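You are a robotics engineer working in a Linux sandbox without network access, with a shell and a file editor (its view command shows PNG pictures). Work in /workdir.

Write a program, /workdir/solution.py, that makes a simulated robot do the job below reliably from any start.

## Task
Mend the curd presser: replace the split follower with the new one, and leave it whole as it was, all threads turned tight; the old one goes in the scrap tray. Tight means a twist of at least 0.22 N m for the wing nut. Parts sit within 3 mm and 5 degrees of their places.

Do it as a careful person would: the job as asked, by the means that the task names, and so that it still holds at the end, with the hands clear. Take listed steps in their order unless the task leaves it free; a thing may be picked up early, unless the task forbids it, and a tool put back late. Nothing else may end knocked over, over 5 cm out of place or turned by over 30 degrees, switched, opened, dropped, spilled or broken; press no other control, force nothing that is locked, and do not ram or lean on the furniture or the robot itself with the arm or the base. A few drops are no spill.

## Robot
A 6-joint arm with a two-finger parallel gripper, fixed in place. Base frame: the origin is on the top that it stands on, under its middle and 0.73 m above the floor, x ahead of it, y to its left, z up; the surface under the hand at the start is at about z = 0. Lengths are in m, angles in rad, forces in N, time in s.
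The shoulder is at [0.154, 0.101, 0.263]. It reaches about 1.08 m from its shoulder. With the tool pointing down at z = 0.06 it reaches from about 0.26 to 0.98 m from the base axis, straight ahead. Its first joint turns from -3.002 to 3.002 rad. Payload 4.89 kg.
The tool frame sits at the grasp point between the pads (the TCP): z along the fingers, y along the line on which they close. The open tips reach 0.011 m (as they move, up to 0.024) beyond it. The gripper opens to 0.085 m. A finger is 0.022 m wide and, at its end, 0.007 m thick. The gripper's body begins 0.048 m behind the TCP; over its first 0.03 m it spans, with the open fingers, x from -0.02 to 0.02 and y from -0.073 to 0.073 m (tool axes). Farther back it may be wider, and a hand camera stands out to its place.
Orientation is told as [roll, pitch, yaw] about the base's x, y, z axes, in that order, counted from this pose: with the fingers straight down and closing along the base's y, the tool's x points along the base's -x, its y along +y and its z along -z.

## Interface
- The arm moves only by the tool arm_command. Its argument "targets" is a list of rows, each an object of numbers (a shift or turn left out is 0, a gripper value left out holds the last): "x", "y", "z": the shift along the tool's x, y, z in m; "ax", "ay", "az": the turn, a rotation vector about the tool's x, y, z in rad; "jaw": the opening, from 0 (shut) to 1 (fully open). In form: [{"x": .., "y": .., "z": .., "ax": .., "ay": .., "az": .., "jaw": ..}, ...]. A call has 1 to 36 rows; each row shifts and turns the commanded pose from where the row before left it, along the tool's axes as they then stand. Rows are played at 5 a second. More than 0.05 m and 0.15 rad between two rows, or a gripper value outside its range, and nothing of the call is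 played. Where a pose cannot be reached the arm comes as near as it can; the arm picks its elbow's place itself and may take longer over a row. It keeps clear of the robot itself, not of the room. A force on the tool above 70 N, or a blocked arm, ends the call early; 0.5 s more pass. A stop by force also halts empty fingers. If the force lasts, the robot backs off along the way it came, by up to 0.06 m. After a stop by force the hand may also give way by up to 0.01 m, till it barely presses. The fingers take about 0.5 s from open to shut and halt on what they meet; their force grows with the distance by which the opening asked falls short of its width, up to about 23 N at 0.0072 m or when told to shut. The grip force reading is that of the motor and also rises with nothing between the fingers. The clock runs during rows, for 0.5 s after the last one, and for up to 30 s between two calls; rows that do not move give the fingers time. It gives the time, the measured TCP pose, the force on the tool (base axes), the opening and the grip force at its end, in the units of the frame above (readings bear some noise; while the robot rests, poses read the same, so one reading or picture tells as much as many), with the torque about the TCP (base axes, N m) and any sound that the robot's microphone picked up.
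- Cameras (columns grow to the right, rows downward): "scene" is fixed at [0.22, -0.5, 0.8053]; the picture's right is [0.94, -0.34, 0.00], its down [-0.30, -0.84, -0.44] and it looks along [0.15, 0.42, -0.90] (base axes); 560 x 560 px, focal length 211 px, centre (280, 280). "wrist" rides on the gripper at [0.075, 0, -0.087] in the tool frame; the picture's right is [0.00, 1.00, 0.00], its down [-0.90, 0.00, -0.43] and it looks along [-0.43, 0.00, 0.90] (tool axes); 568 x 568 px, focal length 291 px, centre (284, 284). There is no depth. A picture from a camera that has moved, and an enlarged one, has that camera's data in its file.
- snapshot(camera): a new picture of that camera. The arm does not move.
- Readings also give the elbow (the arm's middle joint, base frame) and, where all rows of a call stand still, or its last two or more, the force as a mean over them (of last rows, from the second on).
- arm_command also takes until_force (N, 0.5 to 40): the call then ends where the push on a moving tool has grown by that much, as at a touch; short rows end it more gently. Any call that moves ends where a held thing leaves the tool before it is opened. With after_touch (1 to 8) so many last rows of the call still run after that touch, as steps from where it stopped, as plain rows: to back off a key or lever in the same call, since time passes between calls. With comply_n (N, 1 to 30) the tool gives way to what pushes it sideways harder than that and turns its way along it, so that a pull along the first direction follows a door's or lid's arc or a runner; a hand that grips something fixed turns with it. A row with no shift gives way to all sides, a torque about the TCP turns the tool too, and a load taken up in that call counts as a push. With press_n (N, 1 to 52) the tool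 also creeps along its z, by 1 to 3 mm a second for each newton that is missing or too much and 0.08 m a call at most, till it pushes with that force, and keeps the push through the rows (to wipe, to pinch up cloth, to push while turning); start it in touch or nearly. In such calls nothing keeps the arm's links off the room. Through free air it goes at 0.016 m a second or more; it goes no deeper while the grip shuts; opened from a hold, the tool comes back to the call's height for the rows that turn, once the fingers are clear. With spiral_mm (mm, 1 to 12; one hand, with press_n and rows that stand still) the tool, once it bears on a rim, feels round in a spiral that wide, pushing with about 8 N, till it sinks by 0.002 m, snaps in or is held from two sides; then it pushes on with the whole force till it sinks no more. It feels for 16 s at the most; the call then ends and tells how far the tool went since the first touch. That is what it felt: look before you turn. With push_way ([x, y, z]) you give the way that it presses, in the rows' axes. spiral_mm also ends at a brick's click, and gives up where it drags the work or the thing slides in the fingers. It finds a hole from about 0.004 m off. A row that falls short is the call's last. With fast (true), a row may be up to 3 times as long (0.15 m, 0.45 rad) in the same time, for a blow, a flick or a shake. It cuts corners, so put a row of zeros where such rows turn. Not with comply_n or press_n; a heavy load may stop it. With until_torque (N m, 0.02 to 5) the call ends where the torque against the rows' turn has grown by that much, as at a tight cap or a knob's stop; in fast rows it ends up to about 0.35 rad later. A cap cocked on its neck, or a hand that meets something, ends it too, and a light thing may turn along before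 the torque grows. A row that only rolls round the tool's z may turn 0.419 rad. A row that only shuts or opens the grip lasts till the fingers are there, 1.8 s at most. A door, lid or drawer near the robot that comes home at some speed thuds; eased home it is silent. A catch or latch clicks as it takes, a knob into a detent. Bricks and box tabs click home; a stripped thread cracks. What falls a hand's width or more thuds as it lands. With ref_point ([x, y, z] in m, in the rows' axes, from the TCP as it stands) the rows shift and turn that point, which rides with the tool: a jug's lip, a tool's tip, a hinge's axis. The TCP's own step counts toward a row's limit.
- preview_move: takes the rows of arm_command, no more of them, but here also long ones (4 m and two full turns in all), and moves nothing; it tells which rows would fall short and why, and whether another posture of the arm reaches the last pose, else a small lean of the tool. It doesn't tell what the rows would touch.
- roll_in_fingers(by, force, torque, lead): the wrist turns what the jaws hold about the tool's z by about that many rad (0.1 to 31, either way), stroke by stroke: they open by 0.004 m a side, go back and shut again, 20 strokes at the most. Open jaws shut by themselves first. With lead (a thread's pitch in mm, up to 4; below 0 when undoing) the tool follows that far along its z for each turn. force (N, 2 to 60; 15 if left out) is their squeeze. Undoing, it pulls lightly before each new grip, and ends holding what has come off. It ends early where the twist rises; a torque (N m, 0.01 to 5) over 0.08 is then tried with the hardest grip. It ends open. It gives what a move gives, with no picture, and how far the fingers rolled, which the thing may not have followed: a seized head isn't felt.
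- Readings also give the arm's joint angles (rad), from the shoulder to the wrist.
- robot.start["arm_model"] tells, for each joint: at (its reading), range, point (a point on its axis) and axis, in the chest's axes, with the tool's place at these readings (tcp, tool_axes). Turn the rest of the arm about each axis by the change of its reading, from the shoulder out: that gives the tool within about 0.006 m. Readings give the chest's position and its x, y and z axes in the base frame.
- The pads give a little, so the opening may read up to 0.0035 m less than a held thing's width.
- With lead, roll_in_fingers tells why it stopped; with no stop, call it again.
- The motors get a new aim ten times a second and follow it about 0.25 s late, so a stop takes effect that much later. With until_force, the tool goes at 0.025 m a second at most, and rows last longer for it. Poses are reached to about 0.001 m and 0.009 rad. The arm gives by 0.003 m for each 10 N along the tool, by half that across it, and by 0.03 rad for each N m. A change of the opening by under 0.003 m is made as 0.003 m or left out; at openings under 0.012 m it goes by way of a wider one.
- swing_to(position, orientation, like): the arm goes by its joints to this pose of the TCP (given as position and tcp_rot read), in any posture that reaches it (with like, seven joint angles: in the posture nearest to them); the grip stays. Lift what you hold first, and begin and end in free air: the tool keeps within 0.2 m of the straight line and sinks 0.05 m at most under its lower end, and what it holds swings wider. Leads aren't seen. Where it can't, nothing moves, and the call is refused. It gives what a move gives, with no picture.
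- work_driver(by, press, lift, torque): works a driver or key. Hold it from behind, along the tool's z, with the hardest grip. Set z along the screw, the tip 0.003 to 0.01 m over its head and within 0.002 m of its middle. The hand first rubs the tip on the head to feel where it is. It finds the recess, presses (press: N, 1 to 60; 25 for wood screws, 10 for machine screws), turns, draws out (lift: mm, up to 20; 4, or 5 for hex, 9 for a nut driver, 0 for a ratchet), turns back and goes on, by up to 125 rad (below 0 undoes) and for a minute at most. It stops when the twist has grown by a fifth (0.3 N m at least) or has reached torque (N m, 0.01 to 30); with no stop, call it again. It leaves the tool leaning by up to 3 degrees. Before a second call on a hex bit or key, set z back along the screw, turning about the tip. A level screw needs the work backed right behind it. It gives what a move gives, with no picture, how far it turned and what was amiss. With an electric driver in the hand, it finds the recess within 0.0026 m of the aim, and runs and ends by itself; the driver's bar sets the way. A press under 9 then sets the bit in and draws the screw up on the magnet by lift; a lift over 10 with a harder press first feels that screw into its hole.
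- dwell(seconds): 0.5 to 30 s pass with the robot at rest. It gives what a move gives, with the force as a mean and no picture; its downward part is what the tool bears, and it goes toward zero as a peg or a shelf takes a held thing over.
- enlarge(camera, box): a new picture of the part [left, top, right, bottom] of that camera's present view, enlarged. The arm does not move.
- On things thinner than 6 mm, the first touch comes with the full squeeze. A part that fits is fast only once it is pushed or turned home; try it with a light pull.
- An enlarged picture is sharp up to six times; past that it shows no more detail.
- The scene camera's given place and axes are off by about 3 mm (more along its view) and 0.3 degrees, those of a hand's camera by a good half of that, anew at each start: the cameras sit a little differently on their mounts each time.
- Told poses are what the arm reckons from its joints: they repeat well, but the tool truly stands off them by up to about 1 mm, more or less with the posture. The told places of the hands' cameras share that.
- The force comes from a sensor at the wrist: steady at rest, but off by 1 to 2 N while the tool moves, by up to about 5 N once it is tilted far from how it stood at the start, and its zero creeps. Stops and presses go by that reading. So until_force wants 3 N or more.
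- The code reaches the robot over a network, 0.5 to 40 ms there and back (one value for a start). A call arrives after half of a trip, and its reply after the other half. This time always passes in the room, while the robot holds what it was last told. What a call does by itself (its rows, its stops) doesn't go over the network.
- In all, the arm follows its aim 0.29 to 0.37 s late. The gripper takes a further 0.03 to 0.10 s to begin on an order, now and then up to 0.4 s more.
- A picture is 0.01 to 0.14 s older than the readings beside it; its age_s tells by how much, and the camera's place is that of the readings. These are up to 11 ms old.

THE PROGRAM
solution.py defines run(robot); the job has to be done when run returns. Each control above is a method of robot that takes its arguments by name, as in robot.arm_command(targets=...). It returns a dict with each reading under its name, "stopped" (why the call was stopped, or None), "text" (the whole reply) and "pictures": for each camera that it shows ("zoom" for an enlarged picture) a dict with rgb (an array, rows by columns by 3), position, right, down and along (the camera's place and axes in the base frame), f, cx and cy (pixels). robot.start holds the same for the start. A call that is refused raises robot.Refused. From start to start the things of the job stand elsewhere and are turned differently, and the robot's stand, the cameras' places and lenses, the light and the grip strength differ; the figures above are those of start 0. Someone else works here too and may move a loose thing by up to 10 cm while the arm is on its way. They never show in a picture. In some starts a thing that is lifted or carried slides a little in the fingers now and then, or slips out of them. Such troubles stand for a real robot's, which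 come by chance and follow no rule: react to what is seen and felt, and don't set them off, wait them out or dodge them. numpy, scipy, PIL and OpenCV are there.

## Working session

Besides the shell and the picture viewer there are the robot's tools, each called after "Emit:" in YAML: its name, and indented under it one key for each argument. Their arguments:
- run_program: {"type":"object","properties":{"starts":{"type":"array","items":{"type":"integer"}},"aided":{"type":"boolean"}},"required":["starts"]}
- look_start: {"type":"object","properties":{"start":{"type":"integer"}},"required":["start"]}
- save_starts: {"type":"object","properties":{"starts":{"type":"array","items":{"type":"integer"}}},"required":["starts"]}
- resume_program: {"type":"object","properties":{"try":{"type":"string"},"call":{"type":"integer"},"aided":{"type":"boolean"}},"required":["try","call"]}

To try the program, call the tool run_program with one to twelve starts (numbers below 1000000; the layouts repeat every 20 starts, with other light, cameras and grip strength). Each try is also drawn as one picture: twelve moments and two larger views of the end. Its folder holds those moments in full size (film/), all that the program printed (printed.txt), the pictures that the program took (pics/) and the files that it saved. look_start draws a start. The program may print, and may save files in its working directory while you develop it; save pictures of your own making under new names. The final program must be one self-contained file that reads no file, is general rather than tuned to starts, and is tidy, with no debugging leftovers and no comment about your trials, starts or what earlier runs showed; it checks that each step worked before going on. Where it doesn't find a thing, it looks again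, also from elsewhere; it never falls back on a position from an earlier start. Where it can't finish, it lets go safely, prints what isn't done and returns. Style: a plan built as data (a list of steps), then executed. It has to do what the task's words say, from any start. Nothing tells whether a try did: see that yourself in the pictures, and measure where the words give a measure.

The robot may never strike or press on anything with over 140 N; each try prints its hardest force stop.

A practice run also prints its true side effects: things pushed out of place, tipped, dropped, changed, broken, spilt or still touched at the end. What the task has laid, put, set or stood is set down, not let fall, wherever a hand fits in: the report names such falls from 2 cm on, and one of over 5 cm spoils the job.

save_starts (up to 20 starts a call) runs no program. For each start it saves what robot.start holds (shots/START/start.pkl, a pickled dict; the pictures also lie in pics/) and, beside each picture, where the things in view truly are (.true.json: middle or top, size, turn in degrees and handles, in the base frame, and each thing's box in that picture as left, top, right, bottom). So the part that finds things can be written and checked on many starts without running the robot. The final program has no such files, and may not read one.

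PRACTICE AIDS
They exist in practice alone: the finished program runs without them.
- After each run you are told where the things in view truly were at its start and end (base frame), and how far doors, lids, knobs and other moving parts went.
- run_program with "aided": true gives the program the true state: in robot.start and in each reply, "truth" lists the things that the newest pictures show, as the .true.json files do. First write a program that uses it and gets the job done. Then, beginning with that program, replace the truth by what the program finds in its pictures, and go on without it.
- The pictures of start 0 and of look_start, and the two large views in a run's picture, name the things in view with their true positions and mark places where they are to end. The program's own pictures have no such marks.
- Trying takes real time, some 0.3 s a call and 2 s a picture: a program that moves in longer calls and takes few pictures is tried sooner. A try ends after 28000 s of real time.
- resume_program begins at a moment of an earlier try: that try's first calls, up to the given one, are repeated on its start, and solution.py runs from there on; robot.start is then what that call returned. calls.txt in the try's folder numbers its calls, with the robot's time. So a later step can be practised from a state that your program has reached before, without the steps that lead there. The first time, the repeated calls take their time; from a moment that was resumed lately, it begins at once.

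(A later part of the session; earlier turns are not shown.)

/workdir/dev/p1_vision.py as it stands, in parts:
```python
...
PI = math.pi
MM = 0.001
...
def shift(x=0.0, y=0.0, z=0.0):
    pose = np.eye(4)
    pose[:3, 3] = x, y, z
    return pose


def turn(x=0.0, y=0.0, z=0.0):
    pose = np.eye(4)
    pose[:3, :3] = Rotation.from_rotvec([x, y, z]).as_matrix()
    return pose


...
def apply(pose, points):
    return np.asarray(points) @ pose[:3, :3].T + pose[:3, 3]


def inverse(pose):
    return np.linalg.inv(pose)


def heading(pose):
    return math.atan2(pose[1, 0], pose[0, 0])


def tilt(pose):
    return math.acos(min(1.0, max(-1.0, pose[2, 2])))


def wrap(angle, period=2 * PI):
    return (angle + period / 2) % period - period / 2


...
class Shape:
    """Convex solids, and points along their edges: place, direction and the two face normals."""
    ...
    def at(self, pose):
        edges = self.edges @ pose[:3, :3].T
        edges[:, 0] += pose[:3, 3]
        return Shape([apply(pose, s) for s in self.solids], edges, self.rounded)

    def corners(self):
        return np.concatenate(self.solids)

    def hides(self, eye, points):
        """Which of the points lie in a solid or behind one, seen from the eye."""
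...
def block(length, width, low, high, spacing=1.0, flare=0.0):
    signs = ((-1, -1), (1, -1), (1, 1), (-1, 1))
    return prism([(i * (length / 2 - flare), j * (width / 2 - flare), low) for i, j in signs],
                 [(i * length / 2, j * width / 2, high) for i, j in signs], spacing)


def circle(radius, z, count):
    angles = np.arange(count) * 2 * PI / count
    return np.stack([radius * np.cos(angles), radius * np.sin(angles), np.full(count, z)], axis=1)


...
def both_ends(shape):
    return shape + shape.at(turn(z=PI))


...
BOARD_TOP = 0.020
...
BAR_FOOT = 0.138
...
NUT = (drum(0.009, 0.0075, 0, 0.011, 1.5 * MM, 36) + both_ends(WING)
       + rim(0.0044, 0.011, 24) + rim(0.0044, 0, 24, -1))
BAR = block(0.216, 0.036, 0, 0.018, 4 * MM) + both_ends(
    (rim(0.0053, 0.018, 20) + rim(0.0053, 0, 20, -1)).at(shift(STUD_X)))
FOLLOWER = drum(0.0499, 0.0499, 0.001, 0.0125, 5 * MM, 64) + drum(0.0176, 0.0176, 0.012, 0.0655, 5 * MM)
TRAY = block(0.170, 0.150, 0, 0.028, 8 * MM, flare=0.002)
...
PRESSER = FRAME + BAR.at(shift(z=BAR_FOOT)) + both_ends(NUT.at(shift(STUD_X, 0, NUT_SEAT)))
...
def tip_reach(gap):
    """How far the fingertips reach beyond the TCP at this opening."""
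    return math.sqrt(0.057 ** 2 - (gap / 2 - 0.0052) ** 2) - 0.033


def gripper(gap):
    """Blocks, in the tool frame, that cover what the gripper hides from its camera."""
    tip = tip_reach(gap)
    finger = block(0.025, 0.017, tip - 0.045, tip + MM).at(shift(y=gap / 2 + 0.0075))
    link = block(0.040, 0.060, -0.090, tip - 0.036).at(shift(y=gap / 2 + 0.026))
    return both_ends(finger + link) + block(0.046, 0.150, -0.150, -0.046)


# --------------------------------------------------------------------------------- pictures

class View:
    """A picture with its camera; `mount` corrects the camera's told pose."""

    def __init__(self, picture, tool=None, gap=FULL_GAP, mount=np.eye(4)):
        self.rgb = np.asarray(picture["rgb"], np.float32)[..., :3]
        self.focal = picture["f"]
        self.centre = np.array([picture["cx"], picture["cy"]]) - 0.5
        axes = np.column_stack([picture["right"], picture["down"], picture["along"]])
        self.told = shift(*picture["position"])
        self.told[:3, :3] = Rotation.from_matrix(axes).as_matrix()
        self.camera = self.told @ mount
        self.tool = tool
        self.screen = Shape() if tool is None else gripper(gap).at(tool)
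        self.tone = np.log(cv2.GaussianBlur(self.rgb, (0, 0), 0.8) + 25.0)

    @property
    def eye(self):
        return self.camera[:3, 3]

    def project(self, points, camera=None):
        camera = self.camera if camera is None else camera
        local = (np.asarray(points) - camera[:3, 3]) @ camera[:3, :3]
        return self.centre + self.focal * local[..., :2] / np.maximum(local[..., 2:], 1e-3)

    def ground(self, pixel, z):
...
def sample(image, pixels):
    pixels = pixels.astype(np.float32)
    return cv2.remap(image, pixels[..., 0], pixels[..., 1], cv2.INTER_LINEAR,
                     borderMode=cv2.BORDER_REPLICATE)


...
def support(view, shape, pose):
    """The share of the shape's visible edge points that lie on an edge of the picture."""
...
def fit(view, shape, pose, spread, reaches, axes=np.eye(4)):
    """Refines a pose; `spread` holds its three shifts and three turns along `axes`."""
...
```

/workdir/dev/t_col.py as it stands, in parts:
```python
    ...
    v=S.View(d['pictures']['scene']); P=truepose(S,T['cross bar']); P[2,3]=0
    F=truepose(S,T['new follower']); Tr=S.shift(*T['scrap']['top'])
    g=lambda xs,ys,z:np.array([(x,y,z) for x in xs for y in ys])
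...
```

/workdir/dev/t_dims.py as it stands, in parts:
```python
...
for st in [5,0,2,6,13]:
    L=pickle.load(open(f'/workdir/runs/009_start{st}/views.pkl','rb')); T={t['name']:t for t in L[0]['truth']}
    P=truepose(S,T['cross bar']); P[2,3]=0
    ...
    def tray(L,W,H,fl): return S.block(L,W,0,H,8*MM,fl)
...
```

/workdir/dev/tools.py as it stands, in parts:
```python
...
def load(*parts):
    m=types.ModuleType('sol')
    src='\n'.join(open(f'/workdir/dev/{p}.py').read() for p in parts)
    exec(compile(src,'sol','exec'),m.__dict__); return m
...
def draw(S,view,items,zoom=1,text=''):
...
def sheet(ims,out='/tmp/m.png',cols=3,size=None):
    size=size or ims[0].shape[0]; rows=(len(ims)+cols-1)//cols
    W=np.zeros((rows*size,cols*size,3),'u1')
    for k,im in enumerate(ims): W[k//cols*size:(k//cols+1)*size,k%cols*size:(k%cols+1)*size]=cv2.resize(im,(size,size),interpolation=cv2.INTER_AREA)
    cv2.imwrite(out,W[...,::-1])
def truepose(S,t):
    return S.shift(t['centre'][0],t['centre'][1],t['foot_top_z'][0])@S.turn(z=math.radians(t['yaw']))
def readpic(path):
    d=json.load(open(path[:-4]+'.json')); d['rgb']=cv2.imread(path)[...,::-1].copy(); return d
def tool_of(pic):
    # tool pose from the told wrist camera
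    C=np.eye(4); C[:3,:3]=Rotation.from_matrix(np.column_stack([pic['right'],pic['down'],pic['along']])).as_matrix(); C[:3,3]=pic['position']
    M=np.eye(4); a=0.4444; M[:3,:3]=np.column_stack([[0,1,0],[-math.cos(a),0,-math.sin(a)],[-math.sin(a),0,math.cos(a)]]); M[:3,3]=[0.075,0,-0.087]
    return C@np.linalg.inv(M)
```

```bash
cd /workdir/dev; python3 - <<'E'
s=open('p1_vision.py').read()
old=s[s.index('def gripper(gap):'):s.index('    @property\n    def eye')]
new='''def gripper(gap):
    """Blocks, in the hand's frame, that cover what the gripper hides from its camera."""
    tip = -tip_reach(gap)
    finger = block(0.025, 0.017, tip - MM, tip + 0.045).at(shift(y=gap / 2 + 0.0075))
    link = block(0.040, 0.060, tip + 0.036, 0.090).at(shift(y=gap / 2 + 0.026))
    return both_ends(finger + link) + block(0.046, 0.150, 0.046, 0.150)


# --------------------------------------------------------------------------------- pictures

def told_camera(picture):
    axes = np.column_stack([picture["right"], picture["down"], picture["along"]])
    camera = shift(*picture["position"])
    camera[:3, :3] = Rotation.from_matrix(axes).as_matrix()
    return camera


class View:
    """A picture, the pose of its camera, and the solids that stand in its way."""

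    def __init__(self, picture, camera=None, screen=Shape()):
        self.rgb = np.asarray(picture["rgb"], np.float32)[..., :3]
        self.focal = picture["f"]
        self.centre = np.array([picture["cx"], picture["cy"]]) - 0.5
        self.told = self.camera = told_camera(picture) if camera is None else camera
        self.screen = screen
        self.smooth = cv2.GaussianBlur(self.rgb, (0, 0), 0.8)
        self.tone = np.log(self.smooth + 25.0)

'''
s=s.replace(old,new)
open('p1_vision.py','w').write(s)
E
cat > p2_seek.py <<'E'


# ---------------------------------------------------------------------------------- colours

def ramp(values, low, high):
    return np.clip((values - low) / (high - low), 0, 1)


def warmth(rgb):
    return (rgb[..., 0] - rgb[..., 2]) / (rgb.sum(axis=-1) + 30)


def redness(rgb):
    return (rgb[..., 0] - rgb[..., 1]) / (rgb.sum(axis=-1) + 30)


def red(rgb):
    return ramp(redness(rgb), 0.26, 0.36)


def brown(rgb):
    """How much a colour is like wood or brass, as against the blue bench and the red tray."""
    return ramp(warmth(rgb), 0.04, 0.14) * (1 - red(rgb))


def look_up(image, pixels, outside=0.0):
    columns, rows = np.moveaxis(np.rint(np.clip(pixels, -1, 1e4)).astype(int), -1, 0)
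    inside = (columns >= 0) & (columns < image.shape[1]) & (rows >= 0) & (rows < image.shape[0])
    return np.where(inside, image[rows * inside, columns * inside], outside)


def lattice(centre, radius, step):
    line = np.arange(-radius, radius + step / 2, step)
    x, y = np.meshgrid(centre[0] + line, centre[1] + line)
    return np.stack([x, y, np.zeros_like(x)], axis=-1)


class Kind:
    """What a thing looks like. `period` is the turn after which it looks the same (0: round)."""

    def __init__(self, shape, colour, period, margin, coloured=None):
        self.shape, self.colour, self.period, self.margin = shape, colour, period, margin
        mixes = np.random.default_rng(0)
        self.inner = np.concatenate([
            mixes.dirichlet(np.full(len(solid), 1.5 / len(solid)), 24) @ solid
            for solid in (coloured or shape).solids])

    def surround(self, rest):
        """Points on the ground round the thing, when it lies in the pose `rest`."""
        foot = apply(rest, self.shape.corners()) * [1, 1, 0]
        ways = circle(1, 0, 32)
        ring = foot[np.argmax(foot @ ways.T, axis=0)] + self.margin * ways
        return np.concatenate([ring, (ring + np.roll(ring, 1, axis=0)) / 2])


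PRESSER_KIND = Kind(PRESSER, brown, PI, 0.025, BAR.at(shift(z=BAR_FOOT)) + both_ends(
    block(0.050, 0.150, 0, BOARD_TOP).at(shift(0.090))))
TRAY_KIND = Kind(TRAY, red, PI, 0.012)
FOLLOWER_KIND = Kind(FOLLOWER, brown, 0, 0.012)
BAR_KIND = Kind(BAR, brown, PI, 0.012)
NUT_KIND = Kind(NUT, brown, PI, 0.007)


def seek(view, kind, centre, radius, rest=np.eye(4), count=4):
    """The likeliest poses of a thing near `centre`, by its colour and that of the ground."""
    likeness = kind.colour(view.smooth)
    inner, outer = apply(rest, kind.inner), kind.surround(rest)
    outer[:, 2] = apply(rest, kind.shape.corners())[:, 2].min()
    places = lattice(centre, radius, kind.margin / 4).reshape(-1, 3)
    highest = np.array([0, 0, np.median(inner[:, 2])])
    near = cv2.dilate(likeness, np.ones((9, 9), np.uint8))
    places = places[look_up(near, view.project(places + highest)) > 0.5]
    period = kind.period if tilt(rest) < 0.01 else 2 * PI
    yaws = np.arange(0, period, PI / 18) if period else [0.0]
    scores = np.zeros((len(yaws), len(places)))
    for row, yaw in enumerate(yaws):
        own, ground = (look_up(likeness, view.project(places[:, None] + apply(turn(z=yaw), p)), 0.5)
                       .mean(axis=1) for p in (inner, outer))
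        scores[row] = own * (1 - ground)
    found = []
    while len(found) < count and scores.size and scores.max() > 0.3:
        row, column = np.unravel_index(scores.argmax(), scores.shape)
        found.append((scores.max(), shift(*places[column]) @ turn(z=yaws[row]) @ rest))
        scores[:, np.linalg.norm(places - places[column], axis=1) < 3 * kind.margin] = 0
    return found
E
cat > t_seek.py <<'E'
from tools import *
S=load('p1_vision','p2_seek')
for st in range(20):
    d=pickle.load(open(f'/workdir/shots/{st}/start.pkl','rb'))
    tj=json.load(open(glob.glob(f'/workdir/shots/{st}/pics/*scene.true.json')[0]))
    T={t['name']:t for t in (tj if isinstance(tj,list) else tj['things'])}
    v=S.View(d['pictures']['scene'])
    t0=time.time()
    f=S.seek(v,S.PRESSER_KIND,(0,0),1.0)
    out=[]
    c=np.array(T['cross bar']['centre'][:2])
    for sc,p in f:
        q=S.fit(v,S.PRESSER,p,[.01,.01,1e-6,1e-6,1e-6,.1],[.012,.008,.005])
        out.append(f"{sc:.2f} d{np.linalg.norm(p[:2,3]-c)*1e3:.0f}>{np.linalg.norm(q[:2,3]-c)*1e3:.0f} y{np.degrees(S.wrap(S.heading(q)-np.radians(T['cross bar']['yaw']),np.pi)):.0f} s{S.support(v,S.PRESSER,q):.2f}")
    print(st,round(time.time()-t0,1),' | '.join(out))
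E
python3 t_seek.py
```

```text
0 5.8 0.98 d1>2 y-2 s0.75 | 0.71 d884>884 y74 s0.19 | 0.68 d766>766 y90 s0.45 | 0.66 d809>808 y-5 s0.23
1 6.0 0.99 d10>7 y0 s0.86 | 0.69 d904>911 y-37 s0.34 | 0.69 d782>792 y-40 s0.37 | 0.64 d827>830 y52 s0.39
2 3.0 0.95 d1>2 y0 s0.85 | 0.81 d921>920 y-64 s0.31 | 0.68 d1036>1035 y-66 s0.37 | 0.62 d966>970 y29 s0.36
3 3.2 0.97 d7>3 y0 s0.81 | 0.72 d1339>1339 y4 s0.24 | 0.70 d1233>1235 y-3 s0.30 | 0.69 d130>135 y-0 s0.45
4 5.2 0.98 d1>4 y0 s0.79 | 0.73 d830>828 y-16 s0.24 | 0.70 d904>906 y-73 s0.15 | 0.66 d141>147 y-17 s0.43
5 0.8 0.89 d13>8 y7 s0.57 | 0.60 d318>316 y0 s0.36 | 0.57 d70>67 y78 s0.31 | 0.57 d129>131 y69 s0.37
6 6.3 0.93 d25>10 y0 s0.78 | 0.68 d1168>1160 y40 s0.47 | 0.66 d521>518 y11 s0.48 | 0.64 d176>174 y19 s0.54
7 6.6 0.99 d8>7 y-0 s0.76 | 0.69 d999>994 y-81 s0.35 | 0.67 d807>810 y-1 s0.25 | 0.67 d1245>1266 y23 s0.38
8 2.7 0.97 d6>3 y-0 s0.80 | 0.75 d143>145 y0 s0.50 | 0.73 d848>846 y-41 s0.36 | 0.71 d966>969 y-68 s0.30
9 3.0 0.98 d1>1 y-0 s0.80 | 0.62 d785>780 y-90 s0.31 | 0.59 d789>792 y-90 s0.34 | 0.57 d776>777 y-89 s0.29
10 6.1 0.98 d6>4 y0 s0.88 | 0.74 d776>768 y-90 s0.50 | 0.71 d799>807 y13 s0.28 | 0.64 d313>308 y-7 s0.39
11 3.5 0.95 d1>1 y0 s0.79 | 0.75 d143>150 y2 s0.55 | 0.70 d1320>1330 y5 s0.52 | 0.70 d877>877 y66 s0.26
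12 0.8 0.97 d1>3 y-0 s0.83 | 0.64 d136>138 y-1 s0.48 | 0.57 d708>714 y-67 s0.28 | 0.57 d760>756 y89 s0.40
13 3.9 0.96 d6>3 y-0 s0.79 | 0.80 d958>968 y29 s0.28 | 0.75 d880>885 y31 s0.41 | 0.72 d1037>1056 y29 s0.32
14 4.5 0.98 d1>3 y-0 s0.83 | 0.79 d924>931 y-60 s0.28 | 0.67 d1201>1208 y-12 s0.59 | 0.65 d1054>1064 y88 s0.29
15 2.4 0.97 d1>2 y-0 s0.84 | 0.67 d123>126 y-16 s0.39 | 0.65 d600>594 y90 s0.28 | 0.60 d651>654 y-74 s0.32
16 4.1 0.97 d6>5 y-0 s0.80 | 0.76 d129>130 y-21 s0.38 | 0.74 d806>801 y-40 s0.28 | 0.71 d886>888 y3 s0.27
17 4.2 0.96 d1>2 y0 s0.81 | 0.61 d131>135 y-7 s0.40 | 0.60 d1189>1190 y60 s0.28 | 0.58 d695>701 y67 s0.36
18 4.3 0.97 d5>6 y-0 s0.81 | 0.60 d1097>1089 y-78 s0.26 | 0.60 d147>144 y-26 s0.43 | 0.58 d1091>1086 y-68 s0.28
19 6.2 0.97 d1>3 y0 s0.76 | 0.72 d129>134 y-17 s0.41 | 0.71 d929>916 y-46 s0.26 | 0.69 d1119>1117 y-51 s0.37
```

```bash
cd /workdir/dev; cat > t_seek2.py <<'E'
from tools import *
S=load('p1_vision','p2_seek')
FL=np.diag([-1.,1,-1,1])
def view(path,gap=.085):
    pic=readpic(path); hand=tool_of(pic)@FL
    return S.View(pic,None,S.gripper(gap).at(hand)),hand
ims=[]
for path,gap,kind,z in [('006_start5/pics/098_wrist',.085,'NUT',0),('006_start5/pics/135_wrist',.085,'NUT',0),('006_start5/pics/149_wrist',.085,'NUT',0),('006_start5/pics/149_wrist',.085,'BAR',0),
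  ('006_start5/pics/097_zoom',.05,'NUT',0),('007_start5/pics/180_zoom',.085,'FOLLOWER',0),('007_start5/pics/172_wrist',.085,'FOLLOWER',0.004),('007_start5/pics/172_wrist',.085,'TRAY',0),('007_start5/pics/175_wrist',.085,'TRAY',0)]:
    v,hand=view(f'/workdir/runs/{path}.png',gap); K=getattr(S,kind+'_KIND')
    t0=time.time()
    f=S.seek(v,K,hand[:2,3],0.25,S.shift(z=z))
    out=[];items=[]
    for sc,p in f:
        m=K.margin
        q=S.fit(v,K.shape,p,[m,m,1e-6,1e-6,1e-6,.2],[m*.6,m*.4,m*.2,m*.1])
        out.append(f"{sc:.2f} {q[:2,3]*1e3} y{np.degrees(S.heading(q)):.0f} s{S.support(v,K.shape,q):.2f}"); items.append((K.shape,q))
    print(path,kind,round(time.time()-t0,1),' | '.join(out))
    im=draw(S,v,items[:2],1,kind)
    # screen overlay
    yy,xx=np.mgrid[0:568:8,0:568:8]; rays=np.stack([(xx-v.centre[0])/v.focal,(yy-v.centre[1])/v.focal,np.ones_like(xx)],-1).reshape(-1,3)
    hid=v.screen.hides(v.eye,S.apply(v.camera,rays*0.5))
    for x,y in zip(xx.ravel()[hid],yy.ravel()[hid]): im[y,x]=(255,255,0)
    ims.append(im)
sheet(ims)
E
python3 t_seek2.py
```

```text
006_start5/pics/098_wrist NUT 0.8 0.94 [ 130.   -447.85] y89 s0.81 | 0.87 [ 229.06 -417.68] y69 s0.27 | 0.81 [ 262.87 -607.63] y70 s0.00 | 0.79 [  -3.13 -593.63] y110 s0.00
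006_start5/pics/135_wrist NUT 2.9 0.92 [ 129.22 -447.18] y90 s0.88 | 0.87 [ 129.35 -547.13] y89 s0.90 | 0.82 [ 226.77 -763.43] y170 s0.45 | 0.76 [ 191.05 -676.38] y118 s0.25
006_start5/pics/149_wrist NUT 1.5 0.92 [  39.52 -420.82] y169 s0.16 | 0.89 [ 130.07 -447.66] y89 s0.89 | 0.86 [ 233.23 -723.28] y20 s0.00 | 0.84 [-150.02 -730.28] y110 s0.00
006_start5/pics/149_wrist BAR 0.3 0.95 [  38.13 -519.5 ] y90 s0.90 | 0.82 [  38.32 -573.33] y90 s0.47 | 0.76 [-156.96 -597.85] y82 s0.25 | 0.73 [ 239.03 -588.73] y89 s0.41
006_start5/pics/097_zoom NUT 0.1 0.90 [ 130.   -447.92] y90 s0.93 | 0.36 [ 136.68 -469.36] y120 s0.21
007_start5/pics/180_zoom FOLLOWER 0.1 1.00 [ 215.42 -819.2 ] y-4 s0.86 | 0.59 [ 238.65 -801.09] y2 s0.10 | 0.45 [ 206.9  -783.83] y5 s0.10 | 0.40 [ 183.67 -815.79] y1 s0.08
007_start5/pics/172_wrist FOLLOWER 0.1 1.00 [ 404.39 -250.36] y11 s0.91 | 0.62 [ 349.2  -455.11] y-2 s0.25 | 0.56 [ 337.89 -419.25] y5 s0.18 | 0.55 [ 367.65 -245.03] y0 s0.26
007_start5/pics/172_wrist TRAY 0.2 0.65 [ 445.65 -264.46] y29 s0.23 | 0.62 [ 387.73 -169.63] y131 s0.14 | 0.59 [ 373.28 -221.38] y5 s0.30 | 0.58 [ 390.88 -300.03] y128 s0.23
007_start5/pics/175_wrist TRAY 0.1 0.65 [ 385.95 -302.87] y110 s0.29 | 0.62 [ 433.59 -289.22] y12 s0.33 | 0.61 [ 359.46 -273.4 ] y90 s0.64 | 0.58 [ 420.81 -317.14] y149 s0.32
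```

View /tmp/m.png

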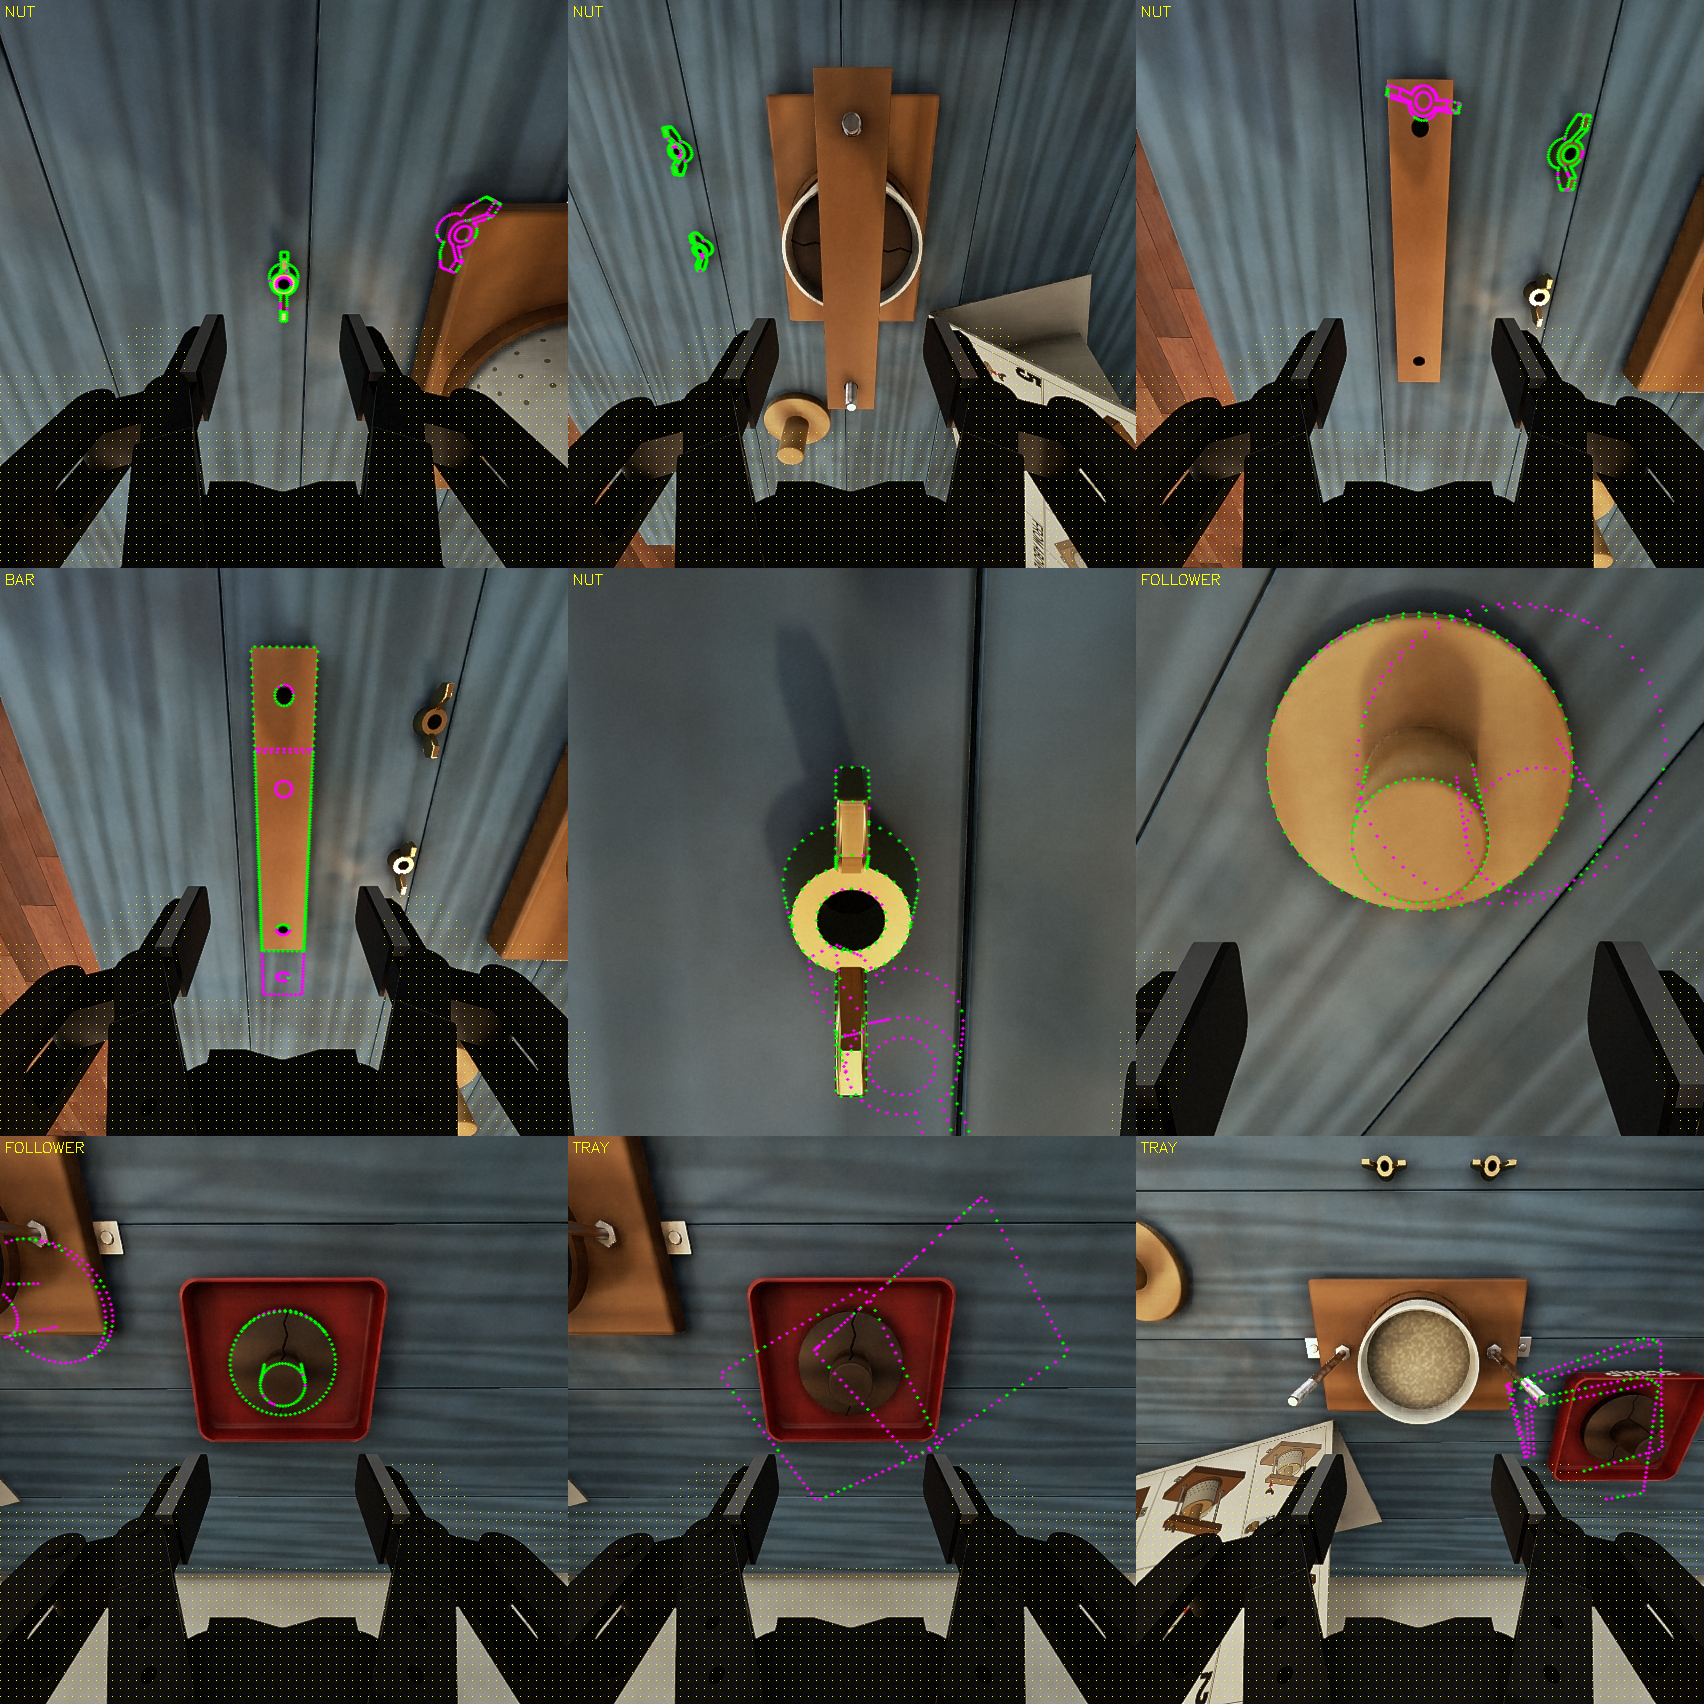

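```bash
cd /workdir/dev; cat > t_leaf.py <<'E'
from tools import *
S=load('p1_vision','p2_seek')
ims=[]
for st in range(20):
    d=pickle.load(open(f'/workdir/shots/{st}/start.pkl','rb'))
    tj=json.load(open(glob.glob(f'/workdir/shots/{st}/pics/*scene.true.json')[0]))
    T={t['name']:t for t in (tj if isinstance(tj,list) else tj['things'])}
    v=S.View(d['pictures']['scene'])
    P=truepose(S,T['cross bar']); P[2,3]=0
    g=S.lattice((0.15,0.1),0.4,0.002); g[...,2]=0.266
    px=v.project(S.apply(P,g)); im=S.sample(v.rgb,px).astype('u1')
    def to(p): return (int((p[0]+0.25)/0.002),int((p[1]+0.3)/0.002))
    cv2.circle(im,to((0.085,0)),int(0.085/0.002),(0,255,0),1); cv2.circle(im,to((0.085,0)),2,(0,255,0),1)
    if 'new follower' in T:
        f=S.apply(S.inverse(P),T['new follower']['centre']); cv2.circle(im,to(f),int(0.085/0.002),(255,0,255),1)
    im=im[::-1].copy(); cv2.putText(im,str(st),(4,16),0,0.6,(255,255,0),2); ims.append(im)
sheet(ims,cols=5,size=380)
E
python3 t_leaf.py
```

```text
(no output)
```

View /tmp/m.png

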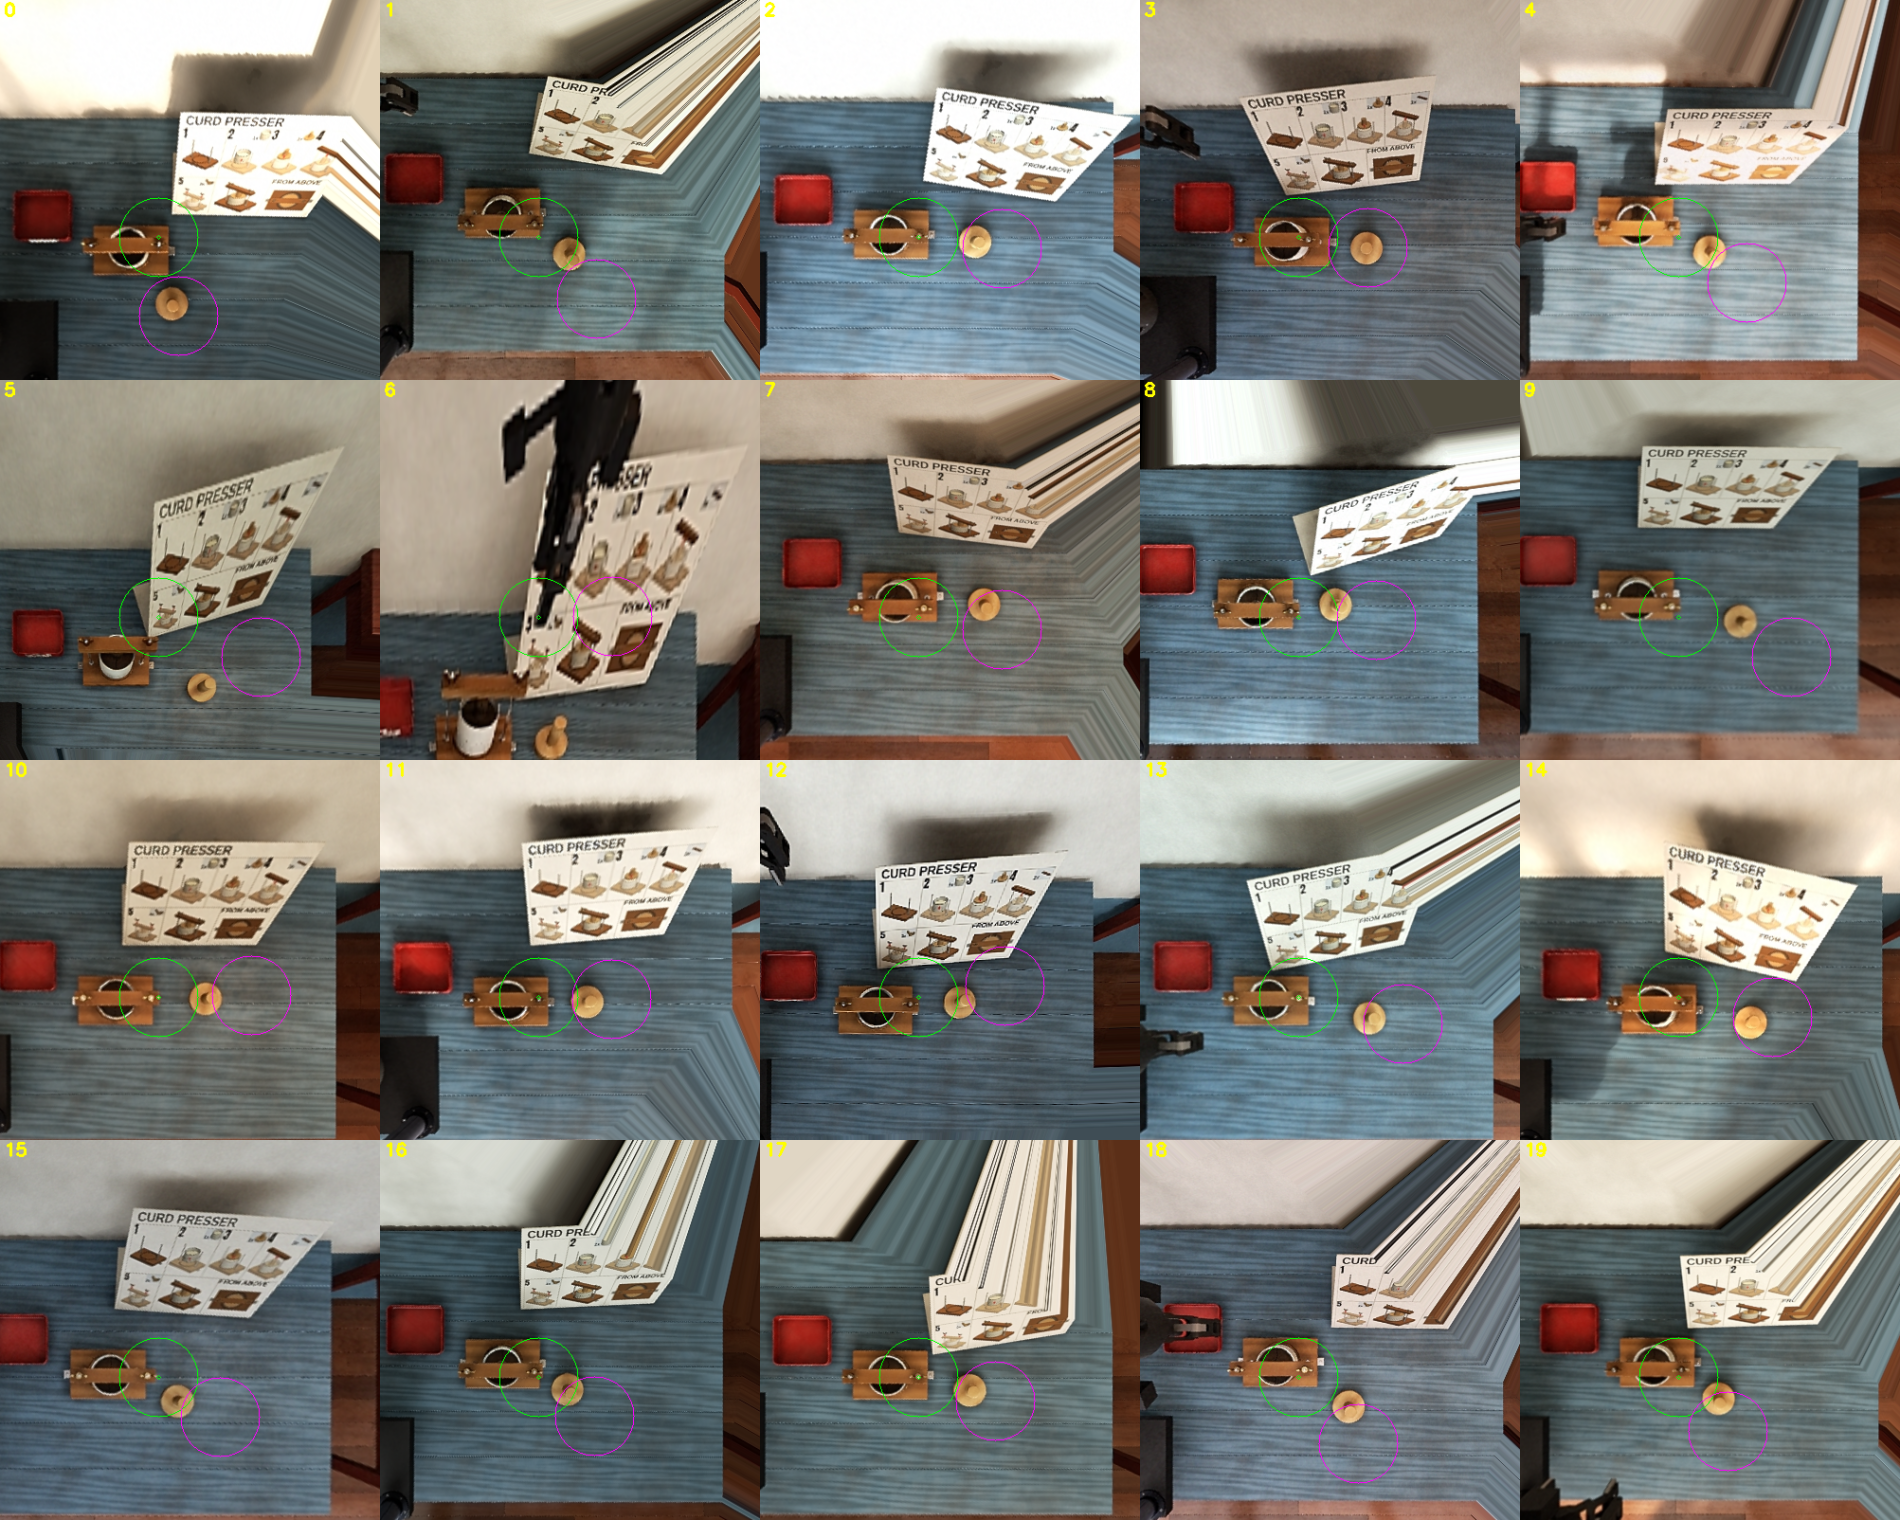

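```bash
cd /workdir/dev; cat > t_bench.py <<'E'
from tools import *
S=load('p1_vision','p2_seek')
FL=np.diag([-1.,1,-1,1])
ims=[]
pics=[]
for st in [5,0,2,6,13]:
    L=pickle.load(open(f'/workdir/runs/009_start{st}/views.pkl','rb')); pics.append((f'h{st}',L[0]['pic']))
for st in [0,1,3,4,7,8,10,11,12,14,16,18,19]:
    pics.append((st,pickle.load(open(f'/workdir/shots/{st}/start.pkl','rb'))['pictures']['wrist']))
for tag,pic in pics:
    v=S.View(pic)
    rgb=cv2.GaussianBlur(v.rgb,(0,0),2.0)
    w=S.warmth(rgb)
    top=w[:300]
    wb=np.percentile(top,35)
    bare=w<wb+0.09
    im=v.rgb.astype('u1').copy(); im[~bare]=im[~bare]//2+np.array([120,0,120],'u1')
    cv2.putText(im,f'{tag} {wb:.2f}',(4,26),0,1,(255,255,0),2); ims.append(im)
sheet(ims,cols=6,size=320)
E
python3 t_bench.py
```

```text
(no output)
```

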